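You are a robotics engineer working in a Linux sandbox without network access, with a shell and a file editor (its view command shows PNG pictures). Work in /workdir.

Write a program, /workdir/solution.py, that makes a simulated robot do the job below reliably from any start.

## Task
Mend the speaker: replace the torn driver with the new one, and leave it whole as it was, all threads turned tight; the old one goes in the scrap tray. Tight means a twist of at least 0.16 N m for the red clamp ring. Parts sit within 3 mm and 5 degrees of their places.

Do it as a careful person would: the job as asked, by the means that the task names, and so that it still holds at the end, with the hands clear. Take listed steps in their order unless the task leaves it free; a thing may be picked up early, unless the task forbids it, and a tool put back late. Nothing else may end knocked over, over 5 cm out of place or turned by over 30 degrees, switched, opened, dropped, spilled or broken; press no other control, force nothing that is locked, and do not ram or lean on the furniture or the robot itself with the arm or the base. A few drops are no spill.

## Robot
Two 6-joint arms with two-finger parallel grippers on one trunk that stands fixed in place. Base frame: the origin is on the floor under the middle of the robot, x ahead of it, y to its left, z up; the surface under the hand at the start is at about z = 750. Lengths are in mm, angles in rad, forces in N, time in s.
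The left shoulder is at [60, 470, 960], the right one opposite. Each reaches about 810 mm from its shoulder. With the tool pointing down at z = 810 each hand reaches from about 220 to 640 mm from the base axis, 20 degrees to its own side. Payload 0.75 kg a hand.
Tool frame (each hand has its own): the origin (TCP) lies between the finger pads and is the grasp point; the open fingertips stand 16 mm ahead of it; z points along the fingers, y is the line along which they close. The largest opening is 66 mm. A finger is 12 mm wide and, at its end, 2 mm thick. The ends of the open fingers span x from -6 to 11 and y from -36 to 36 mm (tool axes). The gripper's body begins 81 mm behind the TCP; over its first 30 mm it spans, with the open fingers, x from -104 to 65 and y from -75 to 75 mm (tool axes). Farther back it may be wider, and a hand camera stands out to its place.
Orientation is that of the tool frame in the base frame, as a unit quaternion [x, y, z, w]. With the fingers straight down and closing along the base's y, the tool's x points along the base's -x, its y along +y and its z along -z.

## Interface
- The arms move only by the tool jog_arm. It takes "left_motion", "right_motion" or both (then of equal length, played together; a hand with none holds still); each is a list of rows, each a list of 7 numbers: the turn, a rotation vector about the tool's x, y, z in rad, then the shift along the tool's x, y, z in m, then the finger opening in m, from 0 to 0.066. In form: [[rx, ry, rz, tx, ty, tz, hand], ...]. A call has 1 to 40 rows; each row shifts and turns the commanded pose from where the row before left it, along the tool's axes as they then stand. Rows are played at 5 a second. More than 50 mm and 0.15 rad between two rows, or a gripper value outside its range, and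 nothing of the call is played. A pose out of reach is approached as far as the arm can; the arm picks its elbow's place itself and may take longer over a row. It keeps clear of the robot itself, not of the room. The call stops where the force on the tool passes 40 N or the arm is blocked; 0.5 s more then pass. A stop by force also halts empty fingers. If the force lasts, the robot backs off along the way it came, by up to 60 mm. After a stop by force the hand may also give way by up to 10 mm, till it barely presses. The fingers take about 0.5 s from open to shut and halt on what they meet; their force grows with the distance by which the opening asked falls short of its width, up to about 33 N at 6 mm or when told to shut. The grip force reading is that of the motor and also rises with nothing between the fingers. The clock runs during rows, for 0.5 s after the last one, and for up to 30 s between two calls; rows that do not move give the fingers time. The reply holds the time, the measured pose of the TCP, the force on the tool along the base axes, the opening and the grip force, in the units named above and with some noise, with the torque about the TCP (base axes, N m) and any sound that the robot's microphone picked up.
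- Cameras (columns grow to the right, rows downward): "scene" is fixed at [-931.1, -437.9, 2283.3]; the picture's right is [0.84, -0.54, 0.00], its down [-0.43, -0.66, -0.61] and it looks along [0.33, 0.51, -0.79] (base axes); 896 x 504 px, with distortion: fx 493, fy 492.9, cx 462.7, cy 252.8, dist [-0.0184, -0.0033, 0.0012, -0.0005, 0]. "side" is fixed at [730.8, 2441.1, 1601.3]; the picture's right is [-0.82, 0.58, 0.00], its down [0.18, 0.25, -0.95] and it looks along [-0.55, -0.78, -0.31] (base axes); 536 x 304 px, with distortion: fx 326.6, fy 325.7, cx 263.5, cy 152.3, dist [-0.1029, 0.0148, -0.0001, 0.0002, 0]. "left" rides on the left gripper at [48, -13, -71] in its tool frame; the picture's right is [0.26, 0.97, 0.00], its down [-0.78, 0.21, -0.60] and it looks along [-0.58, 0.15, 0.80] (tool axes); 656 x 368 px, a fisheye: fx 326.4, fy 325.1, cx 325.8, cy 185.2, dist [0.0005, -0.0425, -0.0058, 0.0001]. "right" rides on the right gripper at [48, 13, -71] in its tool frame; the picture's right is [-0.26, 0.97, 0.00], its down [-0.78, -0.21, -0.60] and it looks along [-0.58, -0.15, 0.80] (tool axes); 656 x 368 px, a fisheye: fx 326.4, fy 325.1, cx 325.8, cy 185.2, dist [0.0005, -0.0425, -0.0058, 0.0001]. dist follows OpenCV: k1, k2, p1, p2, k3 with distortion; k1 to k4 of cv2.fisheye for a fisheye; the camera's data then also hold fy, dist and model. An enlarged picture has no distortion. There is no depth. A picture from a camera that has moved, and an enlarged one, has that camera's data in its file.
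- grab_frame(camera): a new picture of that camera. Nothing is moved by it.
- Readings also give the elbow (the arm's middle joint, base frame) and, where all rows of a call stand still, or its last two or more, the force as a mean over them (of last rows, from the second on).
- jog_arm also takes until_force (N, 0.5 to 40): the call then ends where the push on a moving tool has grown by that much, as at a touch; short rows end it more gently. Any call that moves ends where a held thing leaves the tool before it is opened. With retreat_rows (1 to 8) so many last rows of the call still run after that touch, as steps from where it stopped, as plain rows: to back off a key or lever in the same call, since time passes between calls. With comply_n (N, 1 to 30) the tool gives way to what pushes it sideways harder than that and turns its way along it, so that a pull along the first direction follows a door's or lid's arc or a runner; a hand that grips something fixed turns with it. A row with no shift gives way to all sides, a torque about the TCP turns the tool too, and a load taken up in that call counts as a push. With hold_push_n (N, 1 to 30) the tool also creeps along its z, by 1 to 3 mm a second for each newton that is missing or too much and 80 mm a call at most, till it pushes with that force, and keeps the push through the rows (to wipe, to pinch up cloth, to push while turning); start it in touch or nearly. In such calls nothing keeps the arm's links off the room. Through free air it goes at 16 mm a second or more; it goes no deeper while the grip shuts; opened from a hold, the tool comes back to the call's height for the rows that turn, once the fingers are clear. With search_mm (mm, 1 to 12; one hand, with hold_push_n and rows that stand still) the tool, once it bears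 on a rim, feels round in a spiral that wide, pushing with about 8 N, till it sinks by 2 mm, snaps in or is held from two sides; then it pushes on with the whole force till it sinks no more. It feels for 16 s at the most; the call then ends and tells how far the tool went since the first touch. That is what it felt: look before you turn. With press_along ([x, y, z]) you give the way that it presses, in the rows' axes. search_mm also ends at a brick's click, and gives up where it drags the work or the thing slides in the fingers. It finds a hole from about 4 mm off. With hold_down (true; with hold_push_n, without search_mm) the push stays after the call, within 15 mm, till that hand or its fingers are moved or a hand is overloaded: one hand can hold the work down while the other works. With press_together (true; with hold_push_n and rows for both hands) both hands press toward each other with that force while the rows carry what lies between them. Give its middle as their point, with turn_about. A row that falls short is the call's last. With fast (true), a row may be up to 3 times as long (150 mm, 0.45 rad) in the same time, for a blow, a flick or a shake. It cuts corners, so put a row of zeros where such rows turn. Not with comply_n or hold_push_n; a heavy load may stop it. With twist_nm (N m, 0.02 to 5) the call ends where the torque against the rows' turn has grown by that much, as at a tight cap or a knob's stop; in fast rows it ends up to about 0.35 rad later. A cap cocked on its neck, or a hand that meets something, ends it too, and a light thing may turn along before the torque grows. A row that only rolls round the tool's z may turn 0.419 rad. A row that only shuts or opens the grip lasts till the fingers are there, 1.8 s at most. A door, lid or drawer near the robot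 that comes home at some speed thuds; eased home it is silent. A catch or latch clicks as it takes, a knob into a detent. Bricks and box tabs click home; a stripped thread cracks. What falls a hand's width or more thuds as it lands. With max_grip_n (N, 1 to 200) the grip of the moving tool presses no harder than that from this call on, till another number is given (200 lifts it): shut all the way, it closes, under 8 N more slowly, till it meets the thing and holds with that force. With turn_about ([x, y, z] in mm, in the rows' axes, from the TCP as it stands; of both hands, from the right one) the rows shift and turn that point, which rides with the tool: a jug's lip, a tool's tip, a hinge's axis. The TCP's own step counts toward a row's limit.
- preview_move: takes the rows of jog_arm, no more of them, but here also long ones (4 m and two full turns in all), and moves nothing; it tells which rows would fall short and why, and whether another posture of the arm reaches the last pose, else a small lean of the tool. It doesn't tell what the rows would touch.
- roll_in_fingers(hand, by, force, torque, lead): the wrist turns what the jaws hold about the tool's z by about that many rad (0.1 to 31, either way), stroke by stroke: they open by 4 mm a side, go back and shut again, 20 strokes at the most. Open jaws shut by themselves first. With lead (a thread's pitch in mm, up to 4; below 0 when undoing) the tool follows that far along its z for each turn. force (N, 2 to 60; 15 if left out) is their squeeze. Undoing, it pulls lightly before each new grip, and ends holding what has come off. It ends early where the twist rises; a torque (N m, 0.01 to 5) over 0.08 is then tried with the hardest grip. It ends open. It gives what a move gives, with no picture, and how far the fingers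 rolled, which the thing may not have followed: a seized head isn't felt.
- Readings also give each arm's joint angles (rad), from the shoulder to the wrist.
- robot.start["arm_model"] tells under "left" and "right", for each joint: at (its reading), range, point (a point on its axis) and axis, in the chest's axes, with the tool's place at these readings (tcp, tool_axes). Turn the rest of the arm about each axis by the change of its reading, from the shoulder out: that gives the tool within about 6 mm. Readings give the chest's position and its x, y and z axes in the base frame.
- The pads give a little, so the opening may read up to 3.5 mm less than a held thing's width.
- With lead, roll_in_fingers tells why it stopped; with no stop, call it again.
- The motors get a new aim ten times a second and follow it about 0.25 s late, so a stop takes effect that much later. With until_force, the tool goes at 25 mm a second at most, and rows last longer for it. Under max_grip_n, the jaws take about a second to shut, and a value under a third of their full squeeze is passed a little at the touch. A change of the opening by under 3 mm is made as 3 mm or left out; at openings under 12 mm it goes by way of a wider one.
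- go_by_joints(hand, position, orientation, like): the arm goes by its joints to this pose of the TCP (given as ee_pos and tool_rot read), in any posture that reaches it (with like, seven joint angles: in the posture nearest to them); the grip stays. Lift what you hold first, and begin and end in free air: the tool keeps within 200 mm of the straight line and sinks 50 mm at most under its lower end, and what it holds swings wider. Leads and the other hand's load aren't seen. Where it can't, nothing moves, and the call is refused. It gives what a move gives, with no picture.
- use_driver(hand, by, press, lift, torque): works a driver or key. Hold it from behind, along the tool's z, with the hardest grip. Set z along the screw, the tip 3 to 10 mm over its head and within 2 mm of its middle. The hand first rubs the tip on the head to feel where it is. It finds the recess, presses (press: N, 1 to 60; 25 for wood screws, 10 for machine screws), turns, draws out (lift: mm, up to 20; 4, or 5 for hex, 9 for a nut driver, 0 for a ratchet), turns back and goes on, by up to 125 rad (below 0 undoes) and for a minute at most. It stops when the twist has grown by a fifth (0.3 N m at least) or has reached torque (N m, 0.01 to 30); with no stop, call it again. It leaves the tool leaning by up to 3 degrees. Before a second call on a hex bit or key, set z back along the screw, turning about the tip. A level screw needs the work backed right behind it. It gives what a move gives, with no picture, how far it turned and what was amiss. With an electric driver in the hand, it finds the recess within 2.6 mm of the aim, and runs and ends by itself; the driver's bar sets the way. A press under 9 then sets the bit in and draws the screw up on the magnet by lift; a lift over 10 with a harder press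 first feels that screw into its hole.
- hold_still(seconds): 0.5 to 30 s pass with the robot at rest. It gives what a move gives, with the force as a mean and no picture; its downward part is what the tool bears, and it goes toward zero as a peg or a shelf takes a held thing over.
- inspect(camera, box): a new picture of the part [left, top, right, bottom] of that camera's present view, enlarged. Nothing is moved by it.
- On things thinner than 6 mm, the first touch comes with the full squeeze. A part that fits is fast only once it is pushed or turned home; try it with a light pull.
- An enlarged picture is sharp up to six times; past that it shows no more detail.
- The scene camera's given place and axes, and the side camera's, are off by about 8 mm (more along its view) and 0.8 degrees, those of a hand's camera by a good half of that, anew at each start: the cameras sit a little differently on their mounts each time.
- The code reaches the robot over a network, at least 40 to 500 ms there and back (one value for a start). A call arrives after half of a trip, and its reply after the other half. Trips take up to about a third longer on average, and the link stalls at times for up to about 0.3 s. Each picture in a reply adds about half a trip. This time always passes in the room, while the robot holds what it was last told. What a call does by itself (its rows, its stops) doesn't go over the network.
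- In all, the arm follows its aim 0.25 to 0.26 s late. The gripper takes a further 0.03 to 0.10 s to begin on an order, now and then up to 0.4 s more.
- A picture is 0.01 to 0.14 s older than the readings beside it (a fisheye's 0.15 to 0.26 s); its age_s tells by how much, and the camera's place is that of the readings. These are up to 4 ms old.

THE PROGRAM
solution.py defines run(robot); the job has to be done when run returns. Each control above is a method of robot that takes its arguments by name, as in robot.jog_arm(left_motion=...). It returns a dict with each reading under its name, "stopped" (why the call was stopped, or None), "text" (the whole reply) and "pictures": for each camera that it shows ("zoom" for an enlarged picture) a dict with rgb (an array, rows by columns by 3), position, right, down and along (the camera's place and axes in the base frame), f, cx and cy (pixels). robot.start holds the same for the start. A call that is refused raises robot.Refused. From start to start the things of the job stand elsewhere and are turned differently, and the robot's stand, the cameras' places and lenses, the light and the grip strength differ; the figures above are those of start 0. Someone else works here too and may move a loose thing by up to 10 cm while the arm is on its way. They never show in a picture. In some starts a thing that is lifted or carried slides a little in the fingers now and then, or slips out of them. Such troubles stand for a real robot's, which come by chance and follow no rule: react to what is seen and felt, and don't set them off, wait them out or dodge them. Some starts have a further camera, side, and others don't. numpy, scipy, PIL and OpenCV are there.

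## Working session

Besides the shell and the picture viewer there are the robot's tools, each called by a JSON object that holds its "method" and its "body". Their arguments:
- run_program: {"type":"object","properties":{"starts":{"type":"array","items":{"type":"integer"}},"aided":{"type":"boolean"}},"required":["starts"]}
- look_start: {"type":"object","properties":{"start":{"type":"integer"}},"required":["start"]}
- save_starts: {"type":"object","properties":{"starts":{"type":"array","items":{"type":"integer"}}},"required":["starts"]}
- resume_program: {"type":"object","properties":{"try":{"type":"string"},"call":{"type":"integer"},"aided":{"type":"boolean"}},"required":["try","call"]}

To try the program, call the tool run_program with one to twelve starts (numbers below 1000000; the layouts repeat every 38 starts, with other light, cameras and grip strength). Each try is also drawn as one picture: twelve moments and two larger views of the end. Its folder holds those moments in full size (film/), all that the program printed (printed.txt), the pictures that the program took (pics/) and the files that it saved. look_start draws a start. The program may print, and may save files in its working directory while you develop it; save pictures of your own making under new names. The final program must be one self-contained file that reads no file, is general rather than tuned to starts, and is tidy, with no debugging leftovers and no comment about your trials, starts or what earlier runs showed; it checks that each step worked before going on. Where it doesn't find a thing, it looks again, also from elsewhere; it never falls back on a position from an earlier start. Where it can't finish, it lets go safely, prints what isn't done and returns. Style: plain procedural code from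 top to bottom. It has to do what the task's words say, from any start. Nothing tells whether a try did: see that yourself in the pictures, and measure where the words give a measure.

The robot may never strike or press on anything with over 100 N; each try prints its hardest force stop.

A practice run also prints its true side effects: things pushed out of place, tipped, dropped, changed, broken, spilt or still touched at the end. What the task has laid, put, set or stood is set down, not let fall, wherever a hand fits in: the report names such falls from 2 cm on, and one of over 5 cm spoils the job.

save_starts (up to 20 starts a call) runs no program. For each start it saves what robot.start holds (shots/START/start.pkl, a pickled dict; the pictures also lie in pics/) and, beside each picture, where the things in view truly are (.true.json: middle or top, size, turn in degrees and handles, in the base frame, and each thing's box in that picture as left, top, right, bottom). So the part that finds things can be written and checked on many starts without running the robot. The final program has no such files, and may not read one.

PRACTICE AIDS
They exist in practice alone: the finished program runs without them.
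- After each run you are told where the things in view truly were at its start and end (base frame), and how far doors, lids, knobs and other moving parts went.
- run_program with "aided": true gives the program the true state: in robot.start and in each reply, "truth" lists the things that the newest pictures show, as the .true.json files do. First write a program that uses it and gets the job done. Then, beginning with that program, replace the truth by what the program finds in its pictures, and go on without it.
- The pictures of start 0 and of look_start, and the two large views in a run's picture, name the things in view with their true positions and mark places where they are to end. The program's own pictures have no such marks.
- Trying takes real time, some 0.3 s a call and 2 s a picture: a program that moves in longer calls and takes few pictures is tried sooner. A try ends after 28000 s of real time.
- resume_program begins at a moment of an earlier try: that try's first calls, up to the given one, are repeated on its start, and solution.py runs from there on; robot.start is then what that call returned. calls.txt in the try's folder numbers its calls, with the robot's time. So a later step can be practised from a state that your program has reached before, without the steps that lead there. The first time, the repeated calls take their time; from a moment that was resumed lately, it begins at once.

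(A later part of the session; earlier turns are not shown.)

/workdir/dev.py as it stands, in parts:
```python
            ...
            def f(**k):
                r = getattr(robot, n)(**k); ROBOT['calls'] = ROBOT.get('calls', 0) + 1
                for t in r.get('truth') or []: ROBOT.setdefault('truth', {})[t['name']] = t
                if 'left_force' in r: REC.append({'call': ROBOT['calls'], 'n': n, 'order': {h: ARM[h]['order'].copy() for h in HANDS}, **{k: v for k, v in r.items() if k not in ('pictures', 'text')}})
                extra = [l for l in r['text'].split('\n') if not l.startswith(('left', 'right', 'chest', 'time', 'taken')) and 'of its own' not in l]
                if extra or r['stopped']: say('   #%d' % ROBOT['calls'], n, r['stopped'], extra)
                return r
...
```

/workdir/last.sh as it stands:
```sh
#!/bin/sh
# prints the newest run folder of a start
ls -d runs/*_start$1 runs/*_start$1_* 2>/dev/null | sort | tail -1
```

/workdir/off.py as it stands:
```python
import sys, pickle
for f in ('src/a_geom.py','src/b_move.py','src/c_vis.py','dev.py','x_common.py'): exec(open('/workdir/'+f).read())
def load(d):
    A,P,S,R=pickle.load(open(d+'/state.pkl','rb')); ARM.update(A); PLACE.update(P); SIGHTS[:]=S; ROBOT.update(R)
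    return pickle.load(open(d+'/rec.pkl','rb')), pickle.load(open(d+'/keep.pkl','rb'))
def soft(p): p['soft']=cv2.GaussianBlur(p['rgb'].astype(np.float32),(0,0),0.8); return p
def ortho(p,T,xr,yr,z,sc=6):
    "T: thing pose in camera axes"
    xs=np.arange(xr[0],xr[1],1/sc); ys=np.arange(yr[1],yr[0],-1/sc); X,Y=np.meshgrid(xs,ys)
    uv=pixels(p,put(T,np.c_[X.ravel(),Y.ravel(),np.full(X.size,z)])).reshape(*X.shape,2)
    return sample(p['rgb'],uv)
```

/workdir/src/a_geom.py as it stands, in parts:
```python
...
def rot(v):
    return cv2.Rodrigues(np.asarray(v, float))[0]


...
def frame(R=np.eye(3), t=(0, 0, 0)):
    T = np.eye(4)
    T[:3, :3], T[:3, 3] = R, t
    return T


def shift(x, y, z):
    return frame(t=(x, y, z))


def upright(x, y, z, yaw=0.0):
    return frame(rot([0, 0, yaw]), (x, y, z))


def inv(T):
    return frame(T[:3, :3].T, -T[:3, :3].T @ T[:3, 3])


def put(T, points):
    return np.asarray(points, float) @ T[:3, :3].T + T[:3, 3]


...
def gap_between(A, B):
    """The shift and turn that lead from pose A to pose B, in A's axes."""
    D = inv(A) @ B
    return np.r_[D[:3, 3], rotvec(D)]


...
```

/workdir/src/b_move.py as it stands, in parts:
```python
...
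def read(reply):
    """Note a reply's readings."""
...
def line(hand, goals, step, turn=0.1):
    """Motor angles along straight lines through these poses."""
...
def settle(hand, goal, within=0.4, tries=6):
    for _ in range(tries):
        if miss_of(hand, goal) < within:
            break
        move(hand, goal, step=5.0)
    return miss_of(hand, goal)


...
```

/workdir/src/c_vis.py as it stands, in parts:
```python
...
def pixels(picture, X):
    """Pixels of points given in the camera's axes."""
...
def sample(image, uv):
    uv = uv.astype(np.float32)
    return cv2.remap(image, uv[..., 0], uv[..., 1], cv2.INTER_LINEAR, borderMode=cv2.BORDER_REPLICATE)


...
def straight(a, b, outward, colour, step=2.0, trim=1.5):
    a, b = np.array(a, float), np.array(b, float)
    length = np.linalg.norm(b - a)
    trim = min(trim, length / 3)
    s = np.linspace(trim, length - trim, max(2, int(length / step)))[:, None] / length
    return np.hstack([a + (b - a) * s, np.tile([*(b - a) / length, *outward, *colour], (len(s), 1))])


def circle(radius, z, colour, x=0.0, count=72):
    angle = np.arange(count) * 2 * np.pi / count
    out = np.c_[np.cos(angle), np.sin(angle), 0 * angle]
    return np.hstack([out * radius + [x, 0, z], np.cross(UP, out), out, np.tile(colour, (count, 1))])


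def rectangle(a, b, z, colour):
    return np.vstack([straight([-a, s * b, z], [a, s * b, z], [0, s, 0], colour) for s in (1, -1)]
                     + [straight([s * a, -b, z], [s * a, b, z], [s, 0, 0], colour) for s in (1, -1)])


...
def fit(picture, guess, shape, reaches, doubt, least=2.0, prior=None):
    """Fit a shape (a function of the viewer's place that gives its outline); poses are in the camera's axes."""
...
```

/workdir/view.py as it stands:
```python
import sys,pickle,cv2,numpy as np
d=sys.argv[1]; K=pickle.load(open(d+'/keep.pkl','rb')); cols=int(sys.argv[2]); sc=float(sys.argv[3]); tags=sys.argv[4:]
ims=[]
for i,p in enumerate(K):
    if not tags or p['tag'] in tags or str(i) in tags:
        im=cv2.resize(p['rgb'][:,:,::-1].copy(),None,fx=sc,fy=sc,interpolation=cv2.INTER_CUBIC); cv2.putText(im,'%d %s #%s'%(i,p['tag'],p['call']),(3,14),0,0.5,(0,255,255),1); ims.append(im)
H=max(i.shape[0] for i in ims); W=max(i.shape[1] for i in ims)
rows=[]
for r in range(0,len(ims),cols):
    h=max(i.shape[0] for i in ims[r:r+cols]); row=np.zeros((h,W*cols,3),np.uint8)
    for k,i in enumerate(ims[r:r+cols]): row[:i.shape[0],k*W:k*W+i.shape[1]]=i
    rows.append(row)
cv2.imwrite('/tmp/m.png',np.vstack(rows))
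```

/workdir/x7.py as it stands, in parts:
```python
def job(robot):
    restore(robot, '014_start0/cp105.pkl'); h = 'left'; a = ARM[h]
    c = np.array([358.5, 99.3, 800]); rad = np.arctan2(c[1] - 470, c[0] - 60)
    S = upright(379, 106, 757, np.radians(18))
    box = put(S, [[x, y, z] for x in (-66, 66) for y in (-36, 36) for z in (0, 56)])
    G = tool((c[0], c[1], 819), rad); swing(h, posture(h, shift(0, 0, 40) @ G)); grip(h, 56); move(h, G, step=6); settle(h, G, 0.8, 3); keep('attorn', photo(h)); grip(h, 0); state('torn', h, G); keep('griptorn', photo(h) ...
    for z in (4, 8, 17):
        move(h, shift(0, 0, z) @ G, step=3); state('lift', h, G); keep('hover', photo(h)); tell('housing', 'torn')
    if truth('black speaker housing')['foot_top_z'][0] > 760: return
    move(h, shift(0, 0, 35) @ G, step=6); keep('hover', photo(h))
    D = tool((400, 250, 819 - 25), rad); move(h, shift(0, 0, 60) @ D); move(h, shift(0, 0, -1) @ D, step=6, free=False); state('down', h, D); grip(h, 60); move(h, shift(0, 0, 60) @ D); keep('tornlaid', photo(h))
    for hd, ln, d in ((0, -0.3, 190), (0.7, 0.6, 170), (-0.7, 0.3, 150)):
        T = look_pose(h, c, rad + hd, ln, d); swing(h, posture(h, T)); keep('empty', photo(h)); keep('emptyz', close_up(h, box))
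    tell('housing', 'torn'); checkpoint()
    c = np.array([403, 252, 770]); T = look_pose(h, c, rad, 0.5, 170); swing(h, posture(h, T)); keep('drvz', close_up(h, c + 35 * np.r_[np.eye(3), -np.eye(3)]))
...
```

```bash
cd /workdir && d=$(./last.sh 0); cat $d/log.txt | cut -c1-190; python3 view.py $d 3 0.9 emptyz drvz hover
```

```text
#113 torn l [359.1  98.  820.7] err [ 0.64 -1.26  1.7 ] [-0.17 -0.17  0.01] lead [  4 -27   4   1  -2   5] F [8.1, -9.7, 0.4] T [0.26, 0.1, -0.04] w 34.5 33.4
#115 lift l [358.6  99.2 820.9] err [ 0.06 -0.08  1.9 ] [-0.19  0.07 -0.04] lead [ -1 -32   2  -2  13   2] F [8.7, -12.4, -2.7] T [-0.18, -0.26, -0.03] w 34.5 32.4
       black speaker housing [375.0, 104.0, 777.0] 17.0 tilt 0 [757.0, 797.0] [120.0, 60.0, 40.0]
       torn driver [354.0, 98.0, 795.0] 16.0 tilt 1 [783.0, 807.0] [36.0, 36.0, 24.0]
#117 lift l [357.4 100.4 826. ] err [-1.11  1.09  7.01] [ 0.44  0.03 -0.14] lead [  2 -32 -12   0   6   3] F [-0.4, 0.4, -7.9] T [-0.28, -0.07, 0.05] w 34.5 32.9
       black speaker housing [374.0, 105.0, 777.0] 16.0 tilt 0 [757.0, 797.0] [120.0, 60.0, 40.0]
       torn driver [353.0, 100.0, 800.0] 16.0 tilt 1 [788.0, 812.0] [36.0, 36.0, 24.0]
#119 lift l [358.2  99.5 835.7] err [-0.27  0.16 16.72] [ 0.15 -0.09 -0.04] lead [ -2 -33 -13   5   8  -2] F [-1.0, 1.5, -7.6] T [-0.17, -0.2, -0.06] w 34.5 33.2
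       black speaker housing [374.0, 105.0, 777.0] 16.0 tilt 0 [757.0, 797.0] [120.0, 60.0, 40.0]
       torn driver [354.0, 98.0, 810.0] 16.0 tilt 0 [797.0, 822.0] [36.0, 36.0, 24.0]
#124 down l [400.8 248.7 794.2] err [ 0.79 -1.32  0.23] [-0.27 -0.11  0.13] lead [-3 12  6 -9 -2  4] F [1.2, -2.0, 7.1] T [0.15, 0.26, 0.08] w 34.5 32.1
       black speaker housing [374.0, 105.0, 777.0] 16.0 tilt 0 [757.0, 797.0] [120.0, 60.0, 40.0]
       torn driver [399.0, 246.0, 769.0] 16.0 tilt 0 [757.0, 781.0] [36.0, 36.0, 24.0]
CHECKPOINT 136
```

View /tmp/m.png

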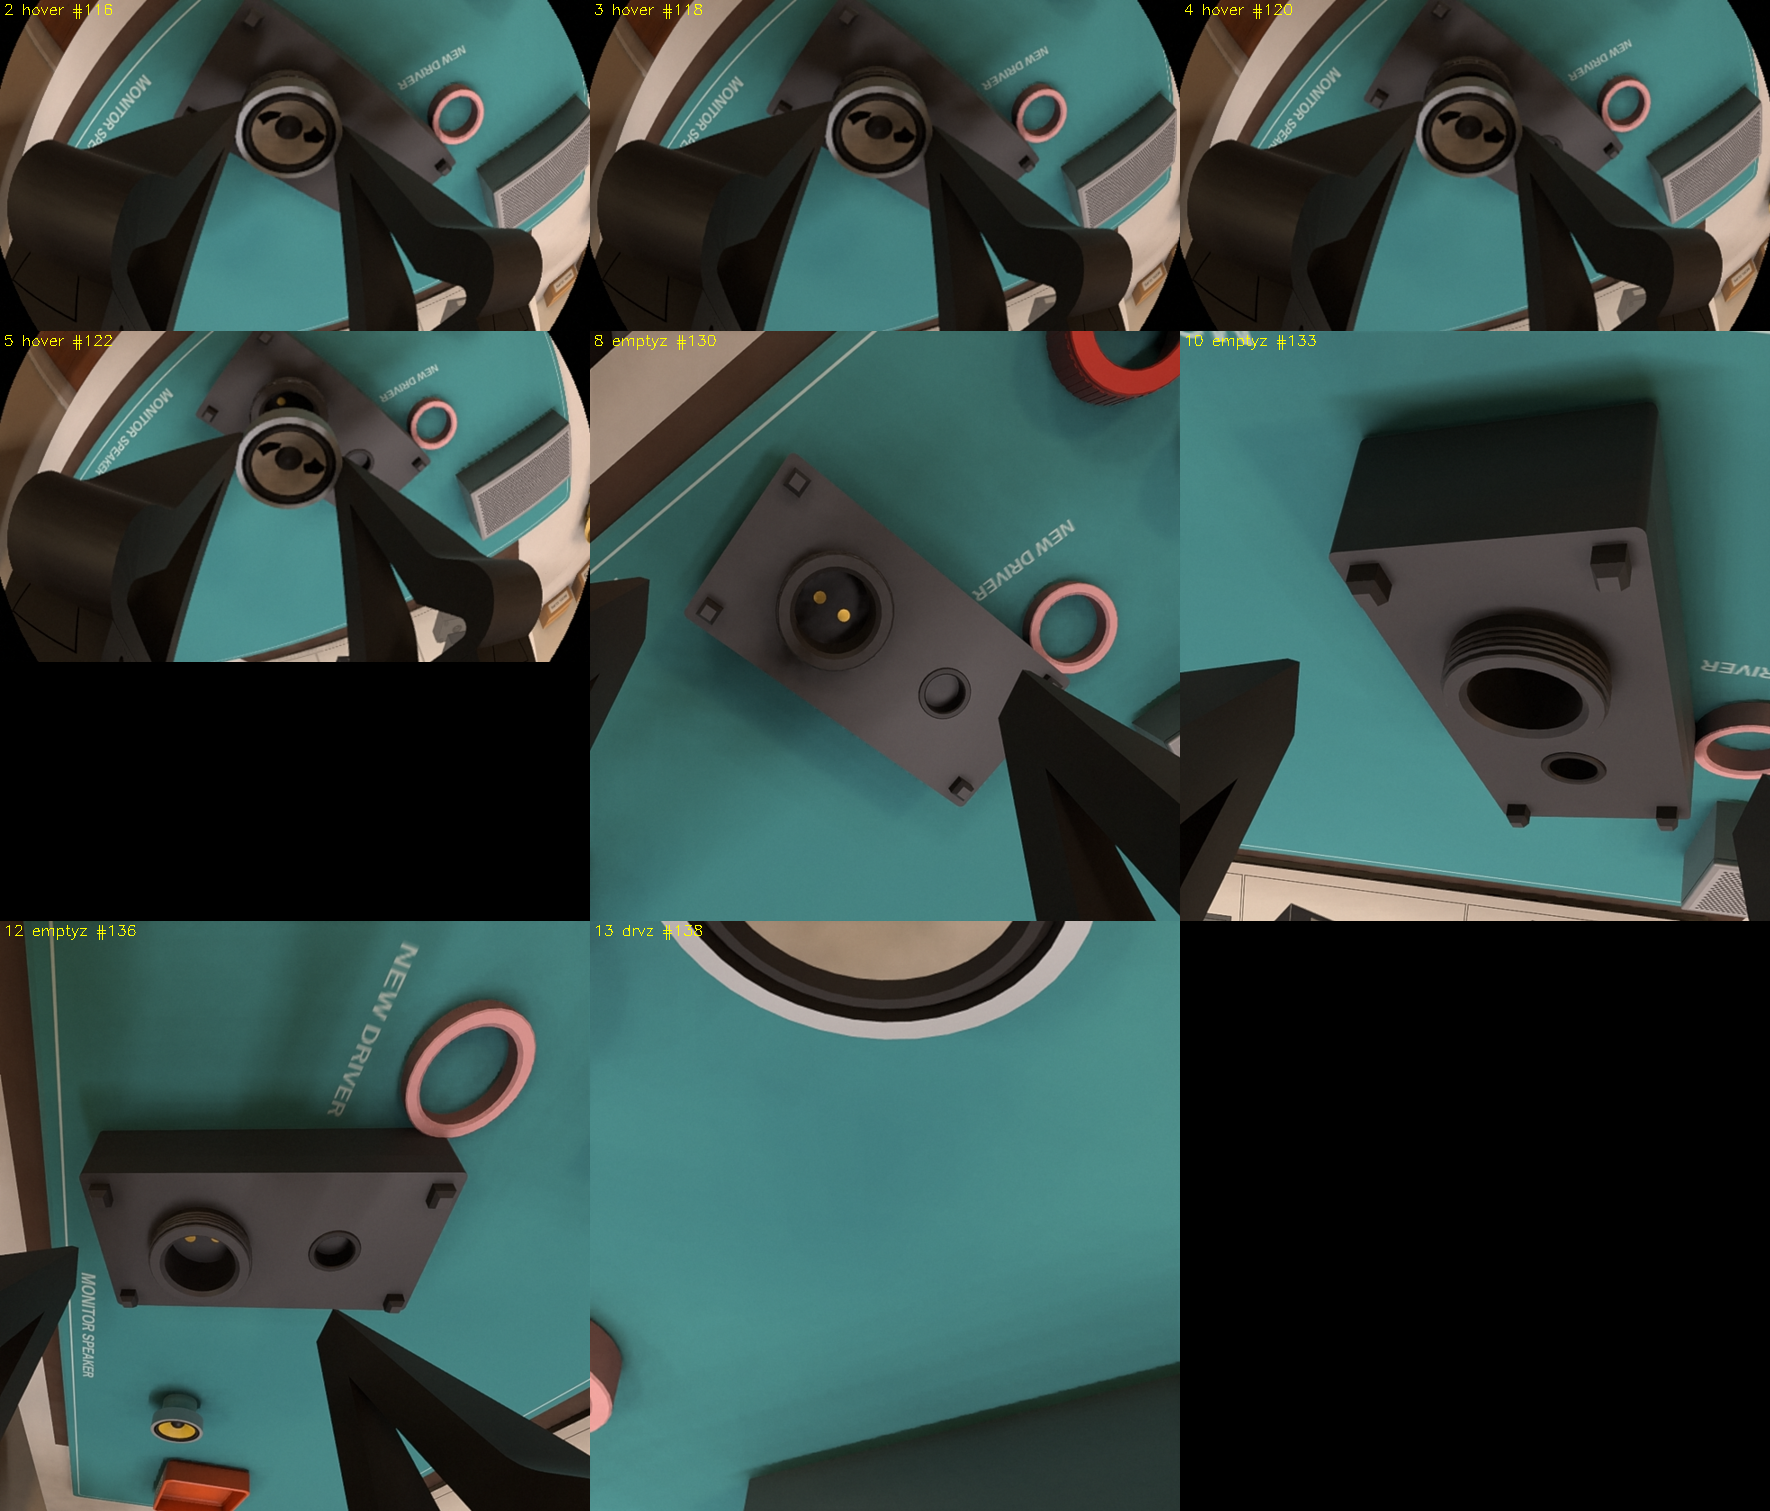

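View /tmp/m2.png

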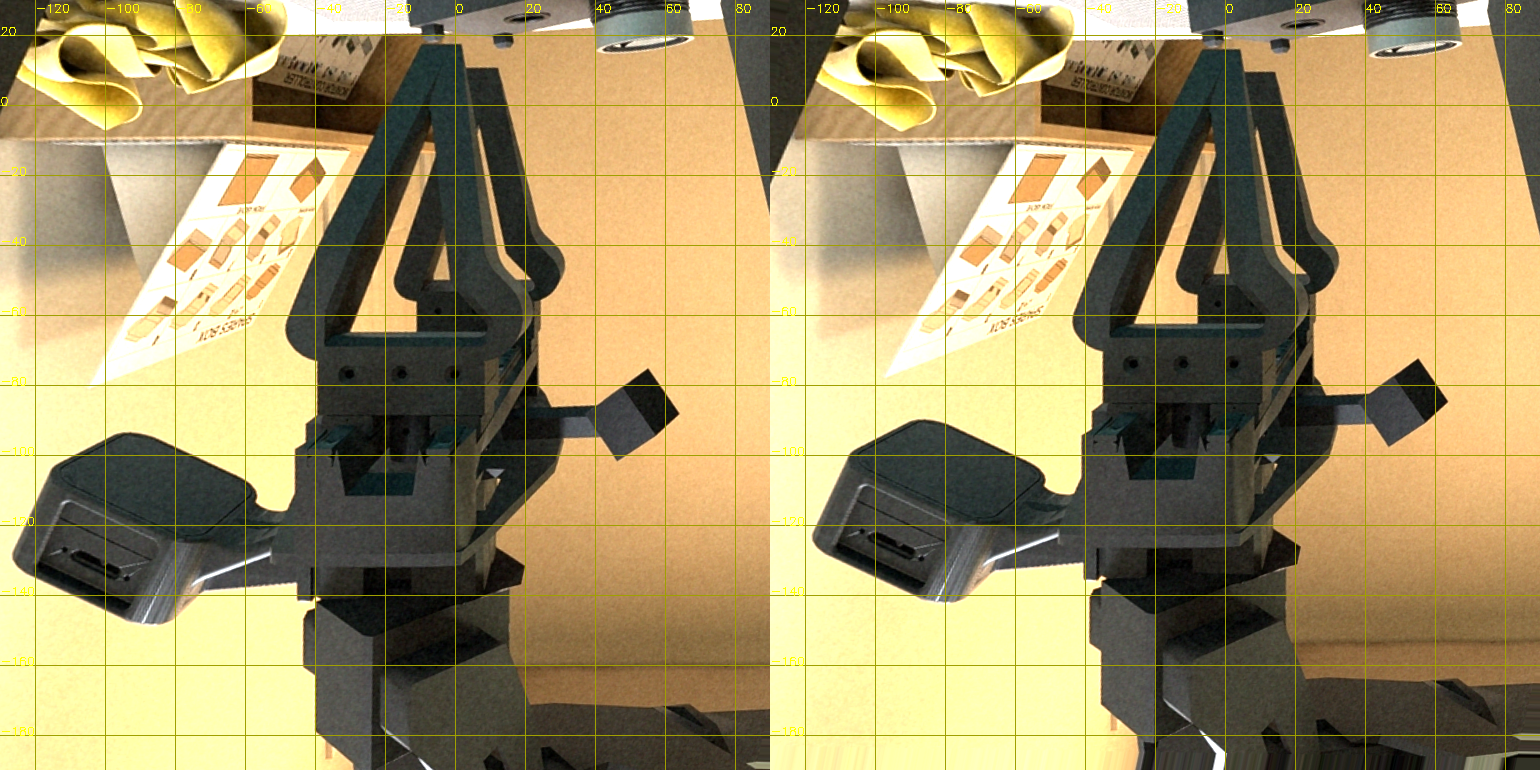

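```bash
cd /workdir
cat > /tmp/g.py <<'E'
exec(open('/workdir/off.py').read())
rec,K=load('/workdir/runs/015_start0')
out=[]
for i in (8,10,12):
    p=soft(K[i]); T0=inv(p['eye'])@upright(377,107,759,np.radians(16))
    r=fit(p,T0,lambda v:np.vstack([rectangle(60,30,30,(-1,0.3,0))]),(6,4,2,1,.7),[10]*3+[.03]*3,1.5)
    print(r['match'],gap_between(T0,r['pose']))
    im=ortho(p,r['pose']@shift(-22,0,0),(-25,25),(-25,25),40,10)[:,:,::-1].copy(); im=np.clip(im*2.2,0,255).astype(np.uint8)
    for rad in (12,14,18):
        for a in np.arange(0,6.28,.2): cv2.circle(im,(int(250+rad*10*np.cos(a)),int(250+rad*10*np.sin(a))),1,(0,255,255))
    out.append(im)
rec,K=load('/workdir/runs/012_start0')
p=soft(K[7]); T0=inv(p['eye'])@upright(374,-62,783)
shape=lambda v:np.vstack([circle(18,0,(-1,0,0)),circle(16,0,(.3,.3,.3))])
r=max([fit(p,T0@shift(x,y,0),shape,(4,2,1,.7),[10,10,1,.005,.005,1e-4],3) for x in (-6,0,6) for y in (-6,0,6)],key=lambda f:f['match']); print(r['match'],gap_between(T0,r['pose']))
v=inv(r['pose'])[:3,3]; az=np.arctan2(v[1],v[0]); print(v)
T=r['pose']@upright(0,0,0,az+np.pi/2)@frame(rot([np.pi/2,0,0]))
im=ortho(p,T,(-25,25),(-40,10),0,10)[:,:,::-1].copy()
for x in range(-20,21,2): cv2.line(im,((x+25)*10,0),((x+25)*10,500 if x%10==0 else 10),(0,255,255))
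for z in range(-40,11,2): cv2.line(im,(0,(10-z)*10),(500 if z%10==0 else 10,(10-z)*10),(0,255,255))
out.append(im)
cv2.imwrite('/tmp/m.png',np.hstack(out))
E
python3 /tmp/g.py
```

```text
0.9382716049382716 [ 1.88  1.01  0.5  -0.01 -0.   -0.  ]
0.8944444444444445 [-0.34 -1.4   0.9  -0.   -0.01 -0.  ]
0.9261363636363636 [ 1.53 -0.41 -1.28 -0.02 -0.   -0.01]
0.9861111111111112 [-1.06  0.79 -1.13  0.   -0.    0.  ]
[-24.41 283.19 115.71]
```

View /tmp/m.png

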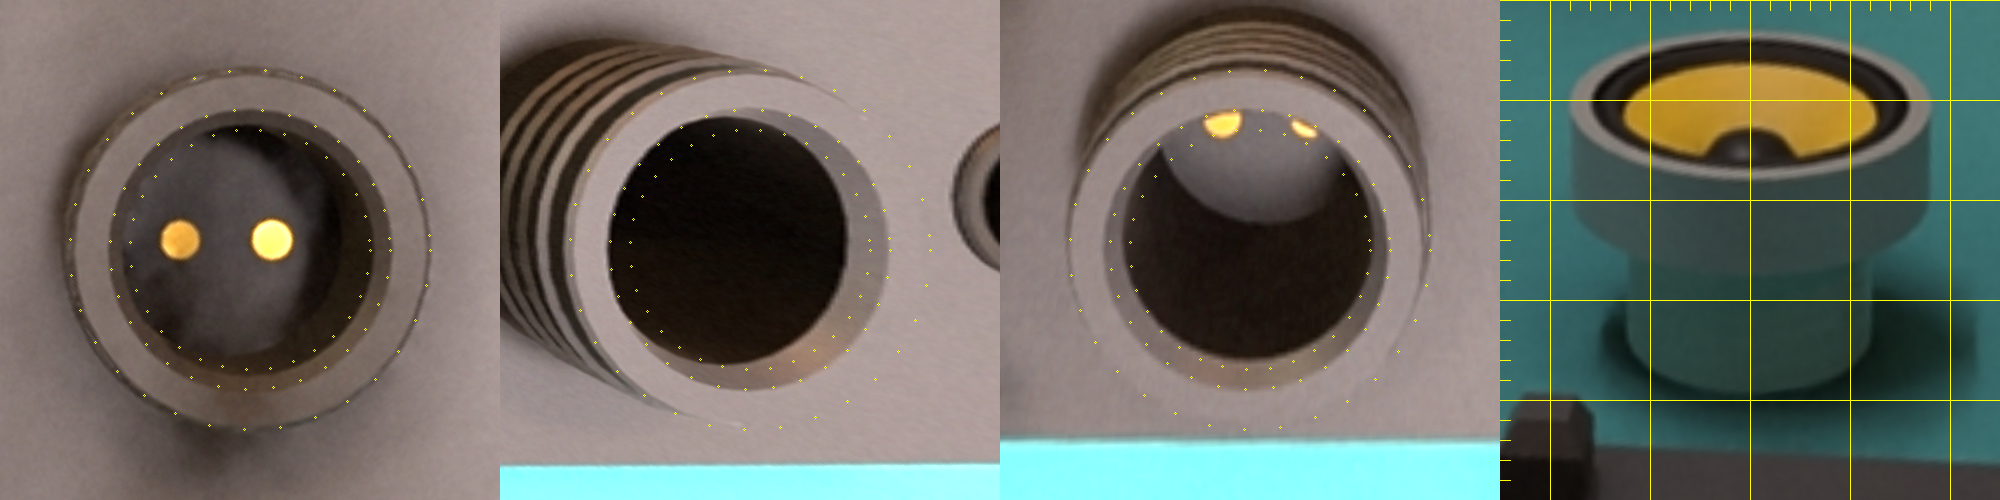

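```bash
cd /workdir
cat > /tmp/g.py <<'E'
exec(open('/workdir/off.py').read())
def housing(v):
    parts=[]
    for a,b,o in (((-60,-30,0),(60,-30,0),(0,-1,0)),((-60,30,0),(60,30,0),(0,1,0)),((-60,-30,0),(-60,30,0),(-1,0,0)),((60,-30,0),(60,30,0),(1,0,0))):
        near=(v-a)@np.array(o)>0
        parts.append(straight(a,b,o,(-.7,-.3,0) if near else (-1,1,0),2,3))
    return np.vstack(parts)
def prof(p,T,r0,r1):
    ang=np.arange(0,360,45); rr=np.arange(r0,r1,.1)
    P=np.stack([np.cos(np.radians(np.arange(360)))[None]*rr[:,None],np.sin(np.radians(np.arange(360)))[None]*rr[:,None],np.zeros((len(rr),360))],-1)
    return sample(p['rgb'],pixels(p,put(T,P.reshape(-1,3))).reshape(len(rr),360,2))
outs=[]
for run,idx,S,kind,z in (('012_start0',(2,3,4,5,6,7,8,9,10),(357,76,788,-89),'ring',21.5),('014_start0',(18,19,20,21,22,23),(379,106,788,18),'drv',19),('015_start0',(0,1,3,4,5),(378,107,788,16.5),'drv',19)):
    rec,K=load('/workdir/runs/'+run)
    for i in idx:
        p=soft(K[i]); T0=inv(p['eye'])@upright(*S[:3],np.radians(S[3]))
        r=fit(p,T0,housing,(6,4,2,1,.7),[10]*2+[3]+[.01,.01,.05],1.5)
        s='%s %d %s housing m%.2f s%.2f %s %s'%(run,i,p['tag'],r['match'],r['shown'],gap_between(T0,r['pose'])[:3],np.degrees(gap_between(T0,r['pose'])[3:]))
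        for sh in ([lambda v:np.vstack([circle(22.7,0,(-1,1,0)),circle(15.6,0,(1,-1,0))]),lambda v:np.vstack([circle(22.4,0,(-1,1,0)),circle(15.5,0,(1,-1,0))])] if kind=='ring' else [lambda v:np.vstack([circle(18,0,(-1,0,0)),circle(16,0,(.3,.3,.3))])]):
            G=r['pose']@shift(-22,0,z); f=fit(p,G,sh,(3,2,1,.7),[10,10,10,.003,.003,1e-4],3); s+=' | %.2f %s'%(f['match'],gap_between(G,f['pose'])[:3])
        print(s)
        if i in (3,5,7,9,19,21,22) : outs.append(prof(p,G,11,26))
cv2.imwrite('/tmp/m.png',cv2.resize(np.vstack(outs)[:,:,::-1],None,fx=2,fy=1))
E
python3 /tmp/g.py
```

```text
012_start0 2 open housing m0.95 s0.97 [-1.36  0.79  1.31] [ 0.03  0.06 -0.18] | 0.99 [ 0.09 -0.31  1.44] | 0.96 [ 0.17 -0.64  3.28]
012_start0 3 openz housing m0.82 s0.98 [-0.6   0.64  1.43] [ 0.2   0.1  -0.35] | 0.96 [-0.08 -0.18  1.07] | 0.95 [-0.01 -0.5   2.94]
012_start0 4 open housing m0.84 s0.91 [ 0.79 -0.89  0.71] [ 0.19 -0.06 -0.46] | 0.97 [ 0.12 -0.7   0.6 ] | 0.94 [ 0.16 -2.11  2.1 ]
012_start0 5 openz housing m0.82 s0.91 [ 0.61 -0.53  0.99] [ 0.21  0.03 -0.46] | 0.96 [ 0.12 -1.04  0.9 ] | 0.93 [ 0.19 -2.33  2.24]
012_start0 6 open housing m0.92 s1.00 [ 0.14 -0.54 -0.84] [ 0.25 -0.02 -0.81] | 0.94 [-1.16 -0.21  0.73] | 0.93 [-2.67 -0.31  1.85]
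012_start0 7 openz housing m0.97 s1.00 [ 0.32 -0.56 -0.42] [ 0.42 -0.04 -0.62] | 0.97 [-0.98 -0.05  0.38] | 0.97 [-2.63 -0.13  1.64]
012_start0 8 over housing m0.78 s0.78 [-0.55  0.02  0.65] [ 0.03  0.1  -0.61] | 0.98 [-0.33 -0.39  0.85] | 0.96 [-0.62 -0.78  2.22]
012_start0 9 atring housing m0.76 s0.71 [ 0.22 -0.57  0.5 ] [-0.02 -0.04 -0.65] | 0.90 [-0.28 -0.42  0.47] | 0.85 [-0.63 -0.85  1.43]
012_start0 10 shut housing m0.69 s0.63 [ 0.3  -0.7   0.59] [ 0.01 -0.01 -0.7 ] | 0.88 [-0.28 -0.34  0.24] | 0.84 [-0.56 -0.77  1.16]
014_start0 18 torn housing m0.92 s0.88 [0.16 0.54 1.59] [-0.04  0.06 -0.11] | 0.92 [ 0.28  0.55 -0.13]
014_start0 19 tornz housing m0.94 s0.86 [0.97 0.65 1.56] [-0.06 -0.07 -0.05] | 0.97 [ 0.34  0.52 -0.53]
014_start0 20 torn housing m0.88 s0.96 [-1.81 -2.2   1.14] [-0.02 -0.04 -0.32] | 0.80 [ 1.07  0.17 -0.67]
014_start0 21 tornz housing m0.86 s0.97 [-1.46 -1.93  1.46] [ 0.02 -0.17 -0.17] | 1.00 [ 0.63  0.36 -0.21]
014_start0 22 attorn housing m0.71 s0.74 [-0.35  0.35  0.69] [-0.06 -0.11 -0.27] | 0.99 [ 0.28  0.2  -0.43]
014_start0 23 griptorn housing m0.59 s0.68 [0.61 0.28 0.5 ] [-0.07 -0.06 -0.5 ] | 0.99 [ 0.16  0.13 -0.43]
015_start0 0 attorn housing m0.78 s0.74 [ 0.65 -0.97  1.  ] [-0.   -0.12  1.23] | 0.98 [ 0.21  0.25 -0.45]
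015_start0 1 griptorn housing m0.77 s0.69 [ 0.78 -0.91  0.85] [-0.03 -0.02  0.92] | 0.94 [ 0.6  -0.03 -0.49]
015_start0 3 hover housing m0.65 s0.68 [0.07 0.98 0.96] [-0.02 -0.04 -1.02] | 0.93 [0.38 0.17 4.51]
015_start0 4 hover housing m0.60 s0.71 [0.25 1.12 0.83] [-0.09 -0.11 -0.8 ] | 0.13 [-0.35  0.34 -1.19]
015_start0 5 hover housing m0.66 s0.74 [0.41 1.18 0.89] [-0.03 -0.08 -0.82] | 0.08 [ 0.47 -1.12  0.22]
```

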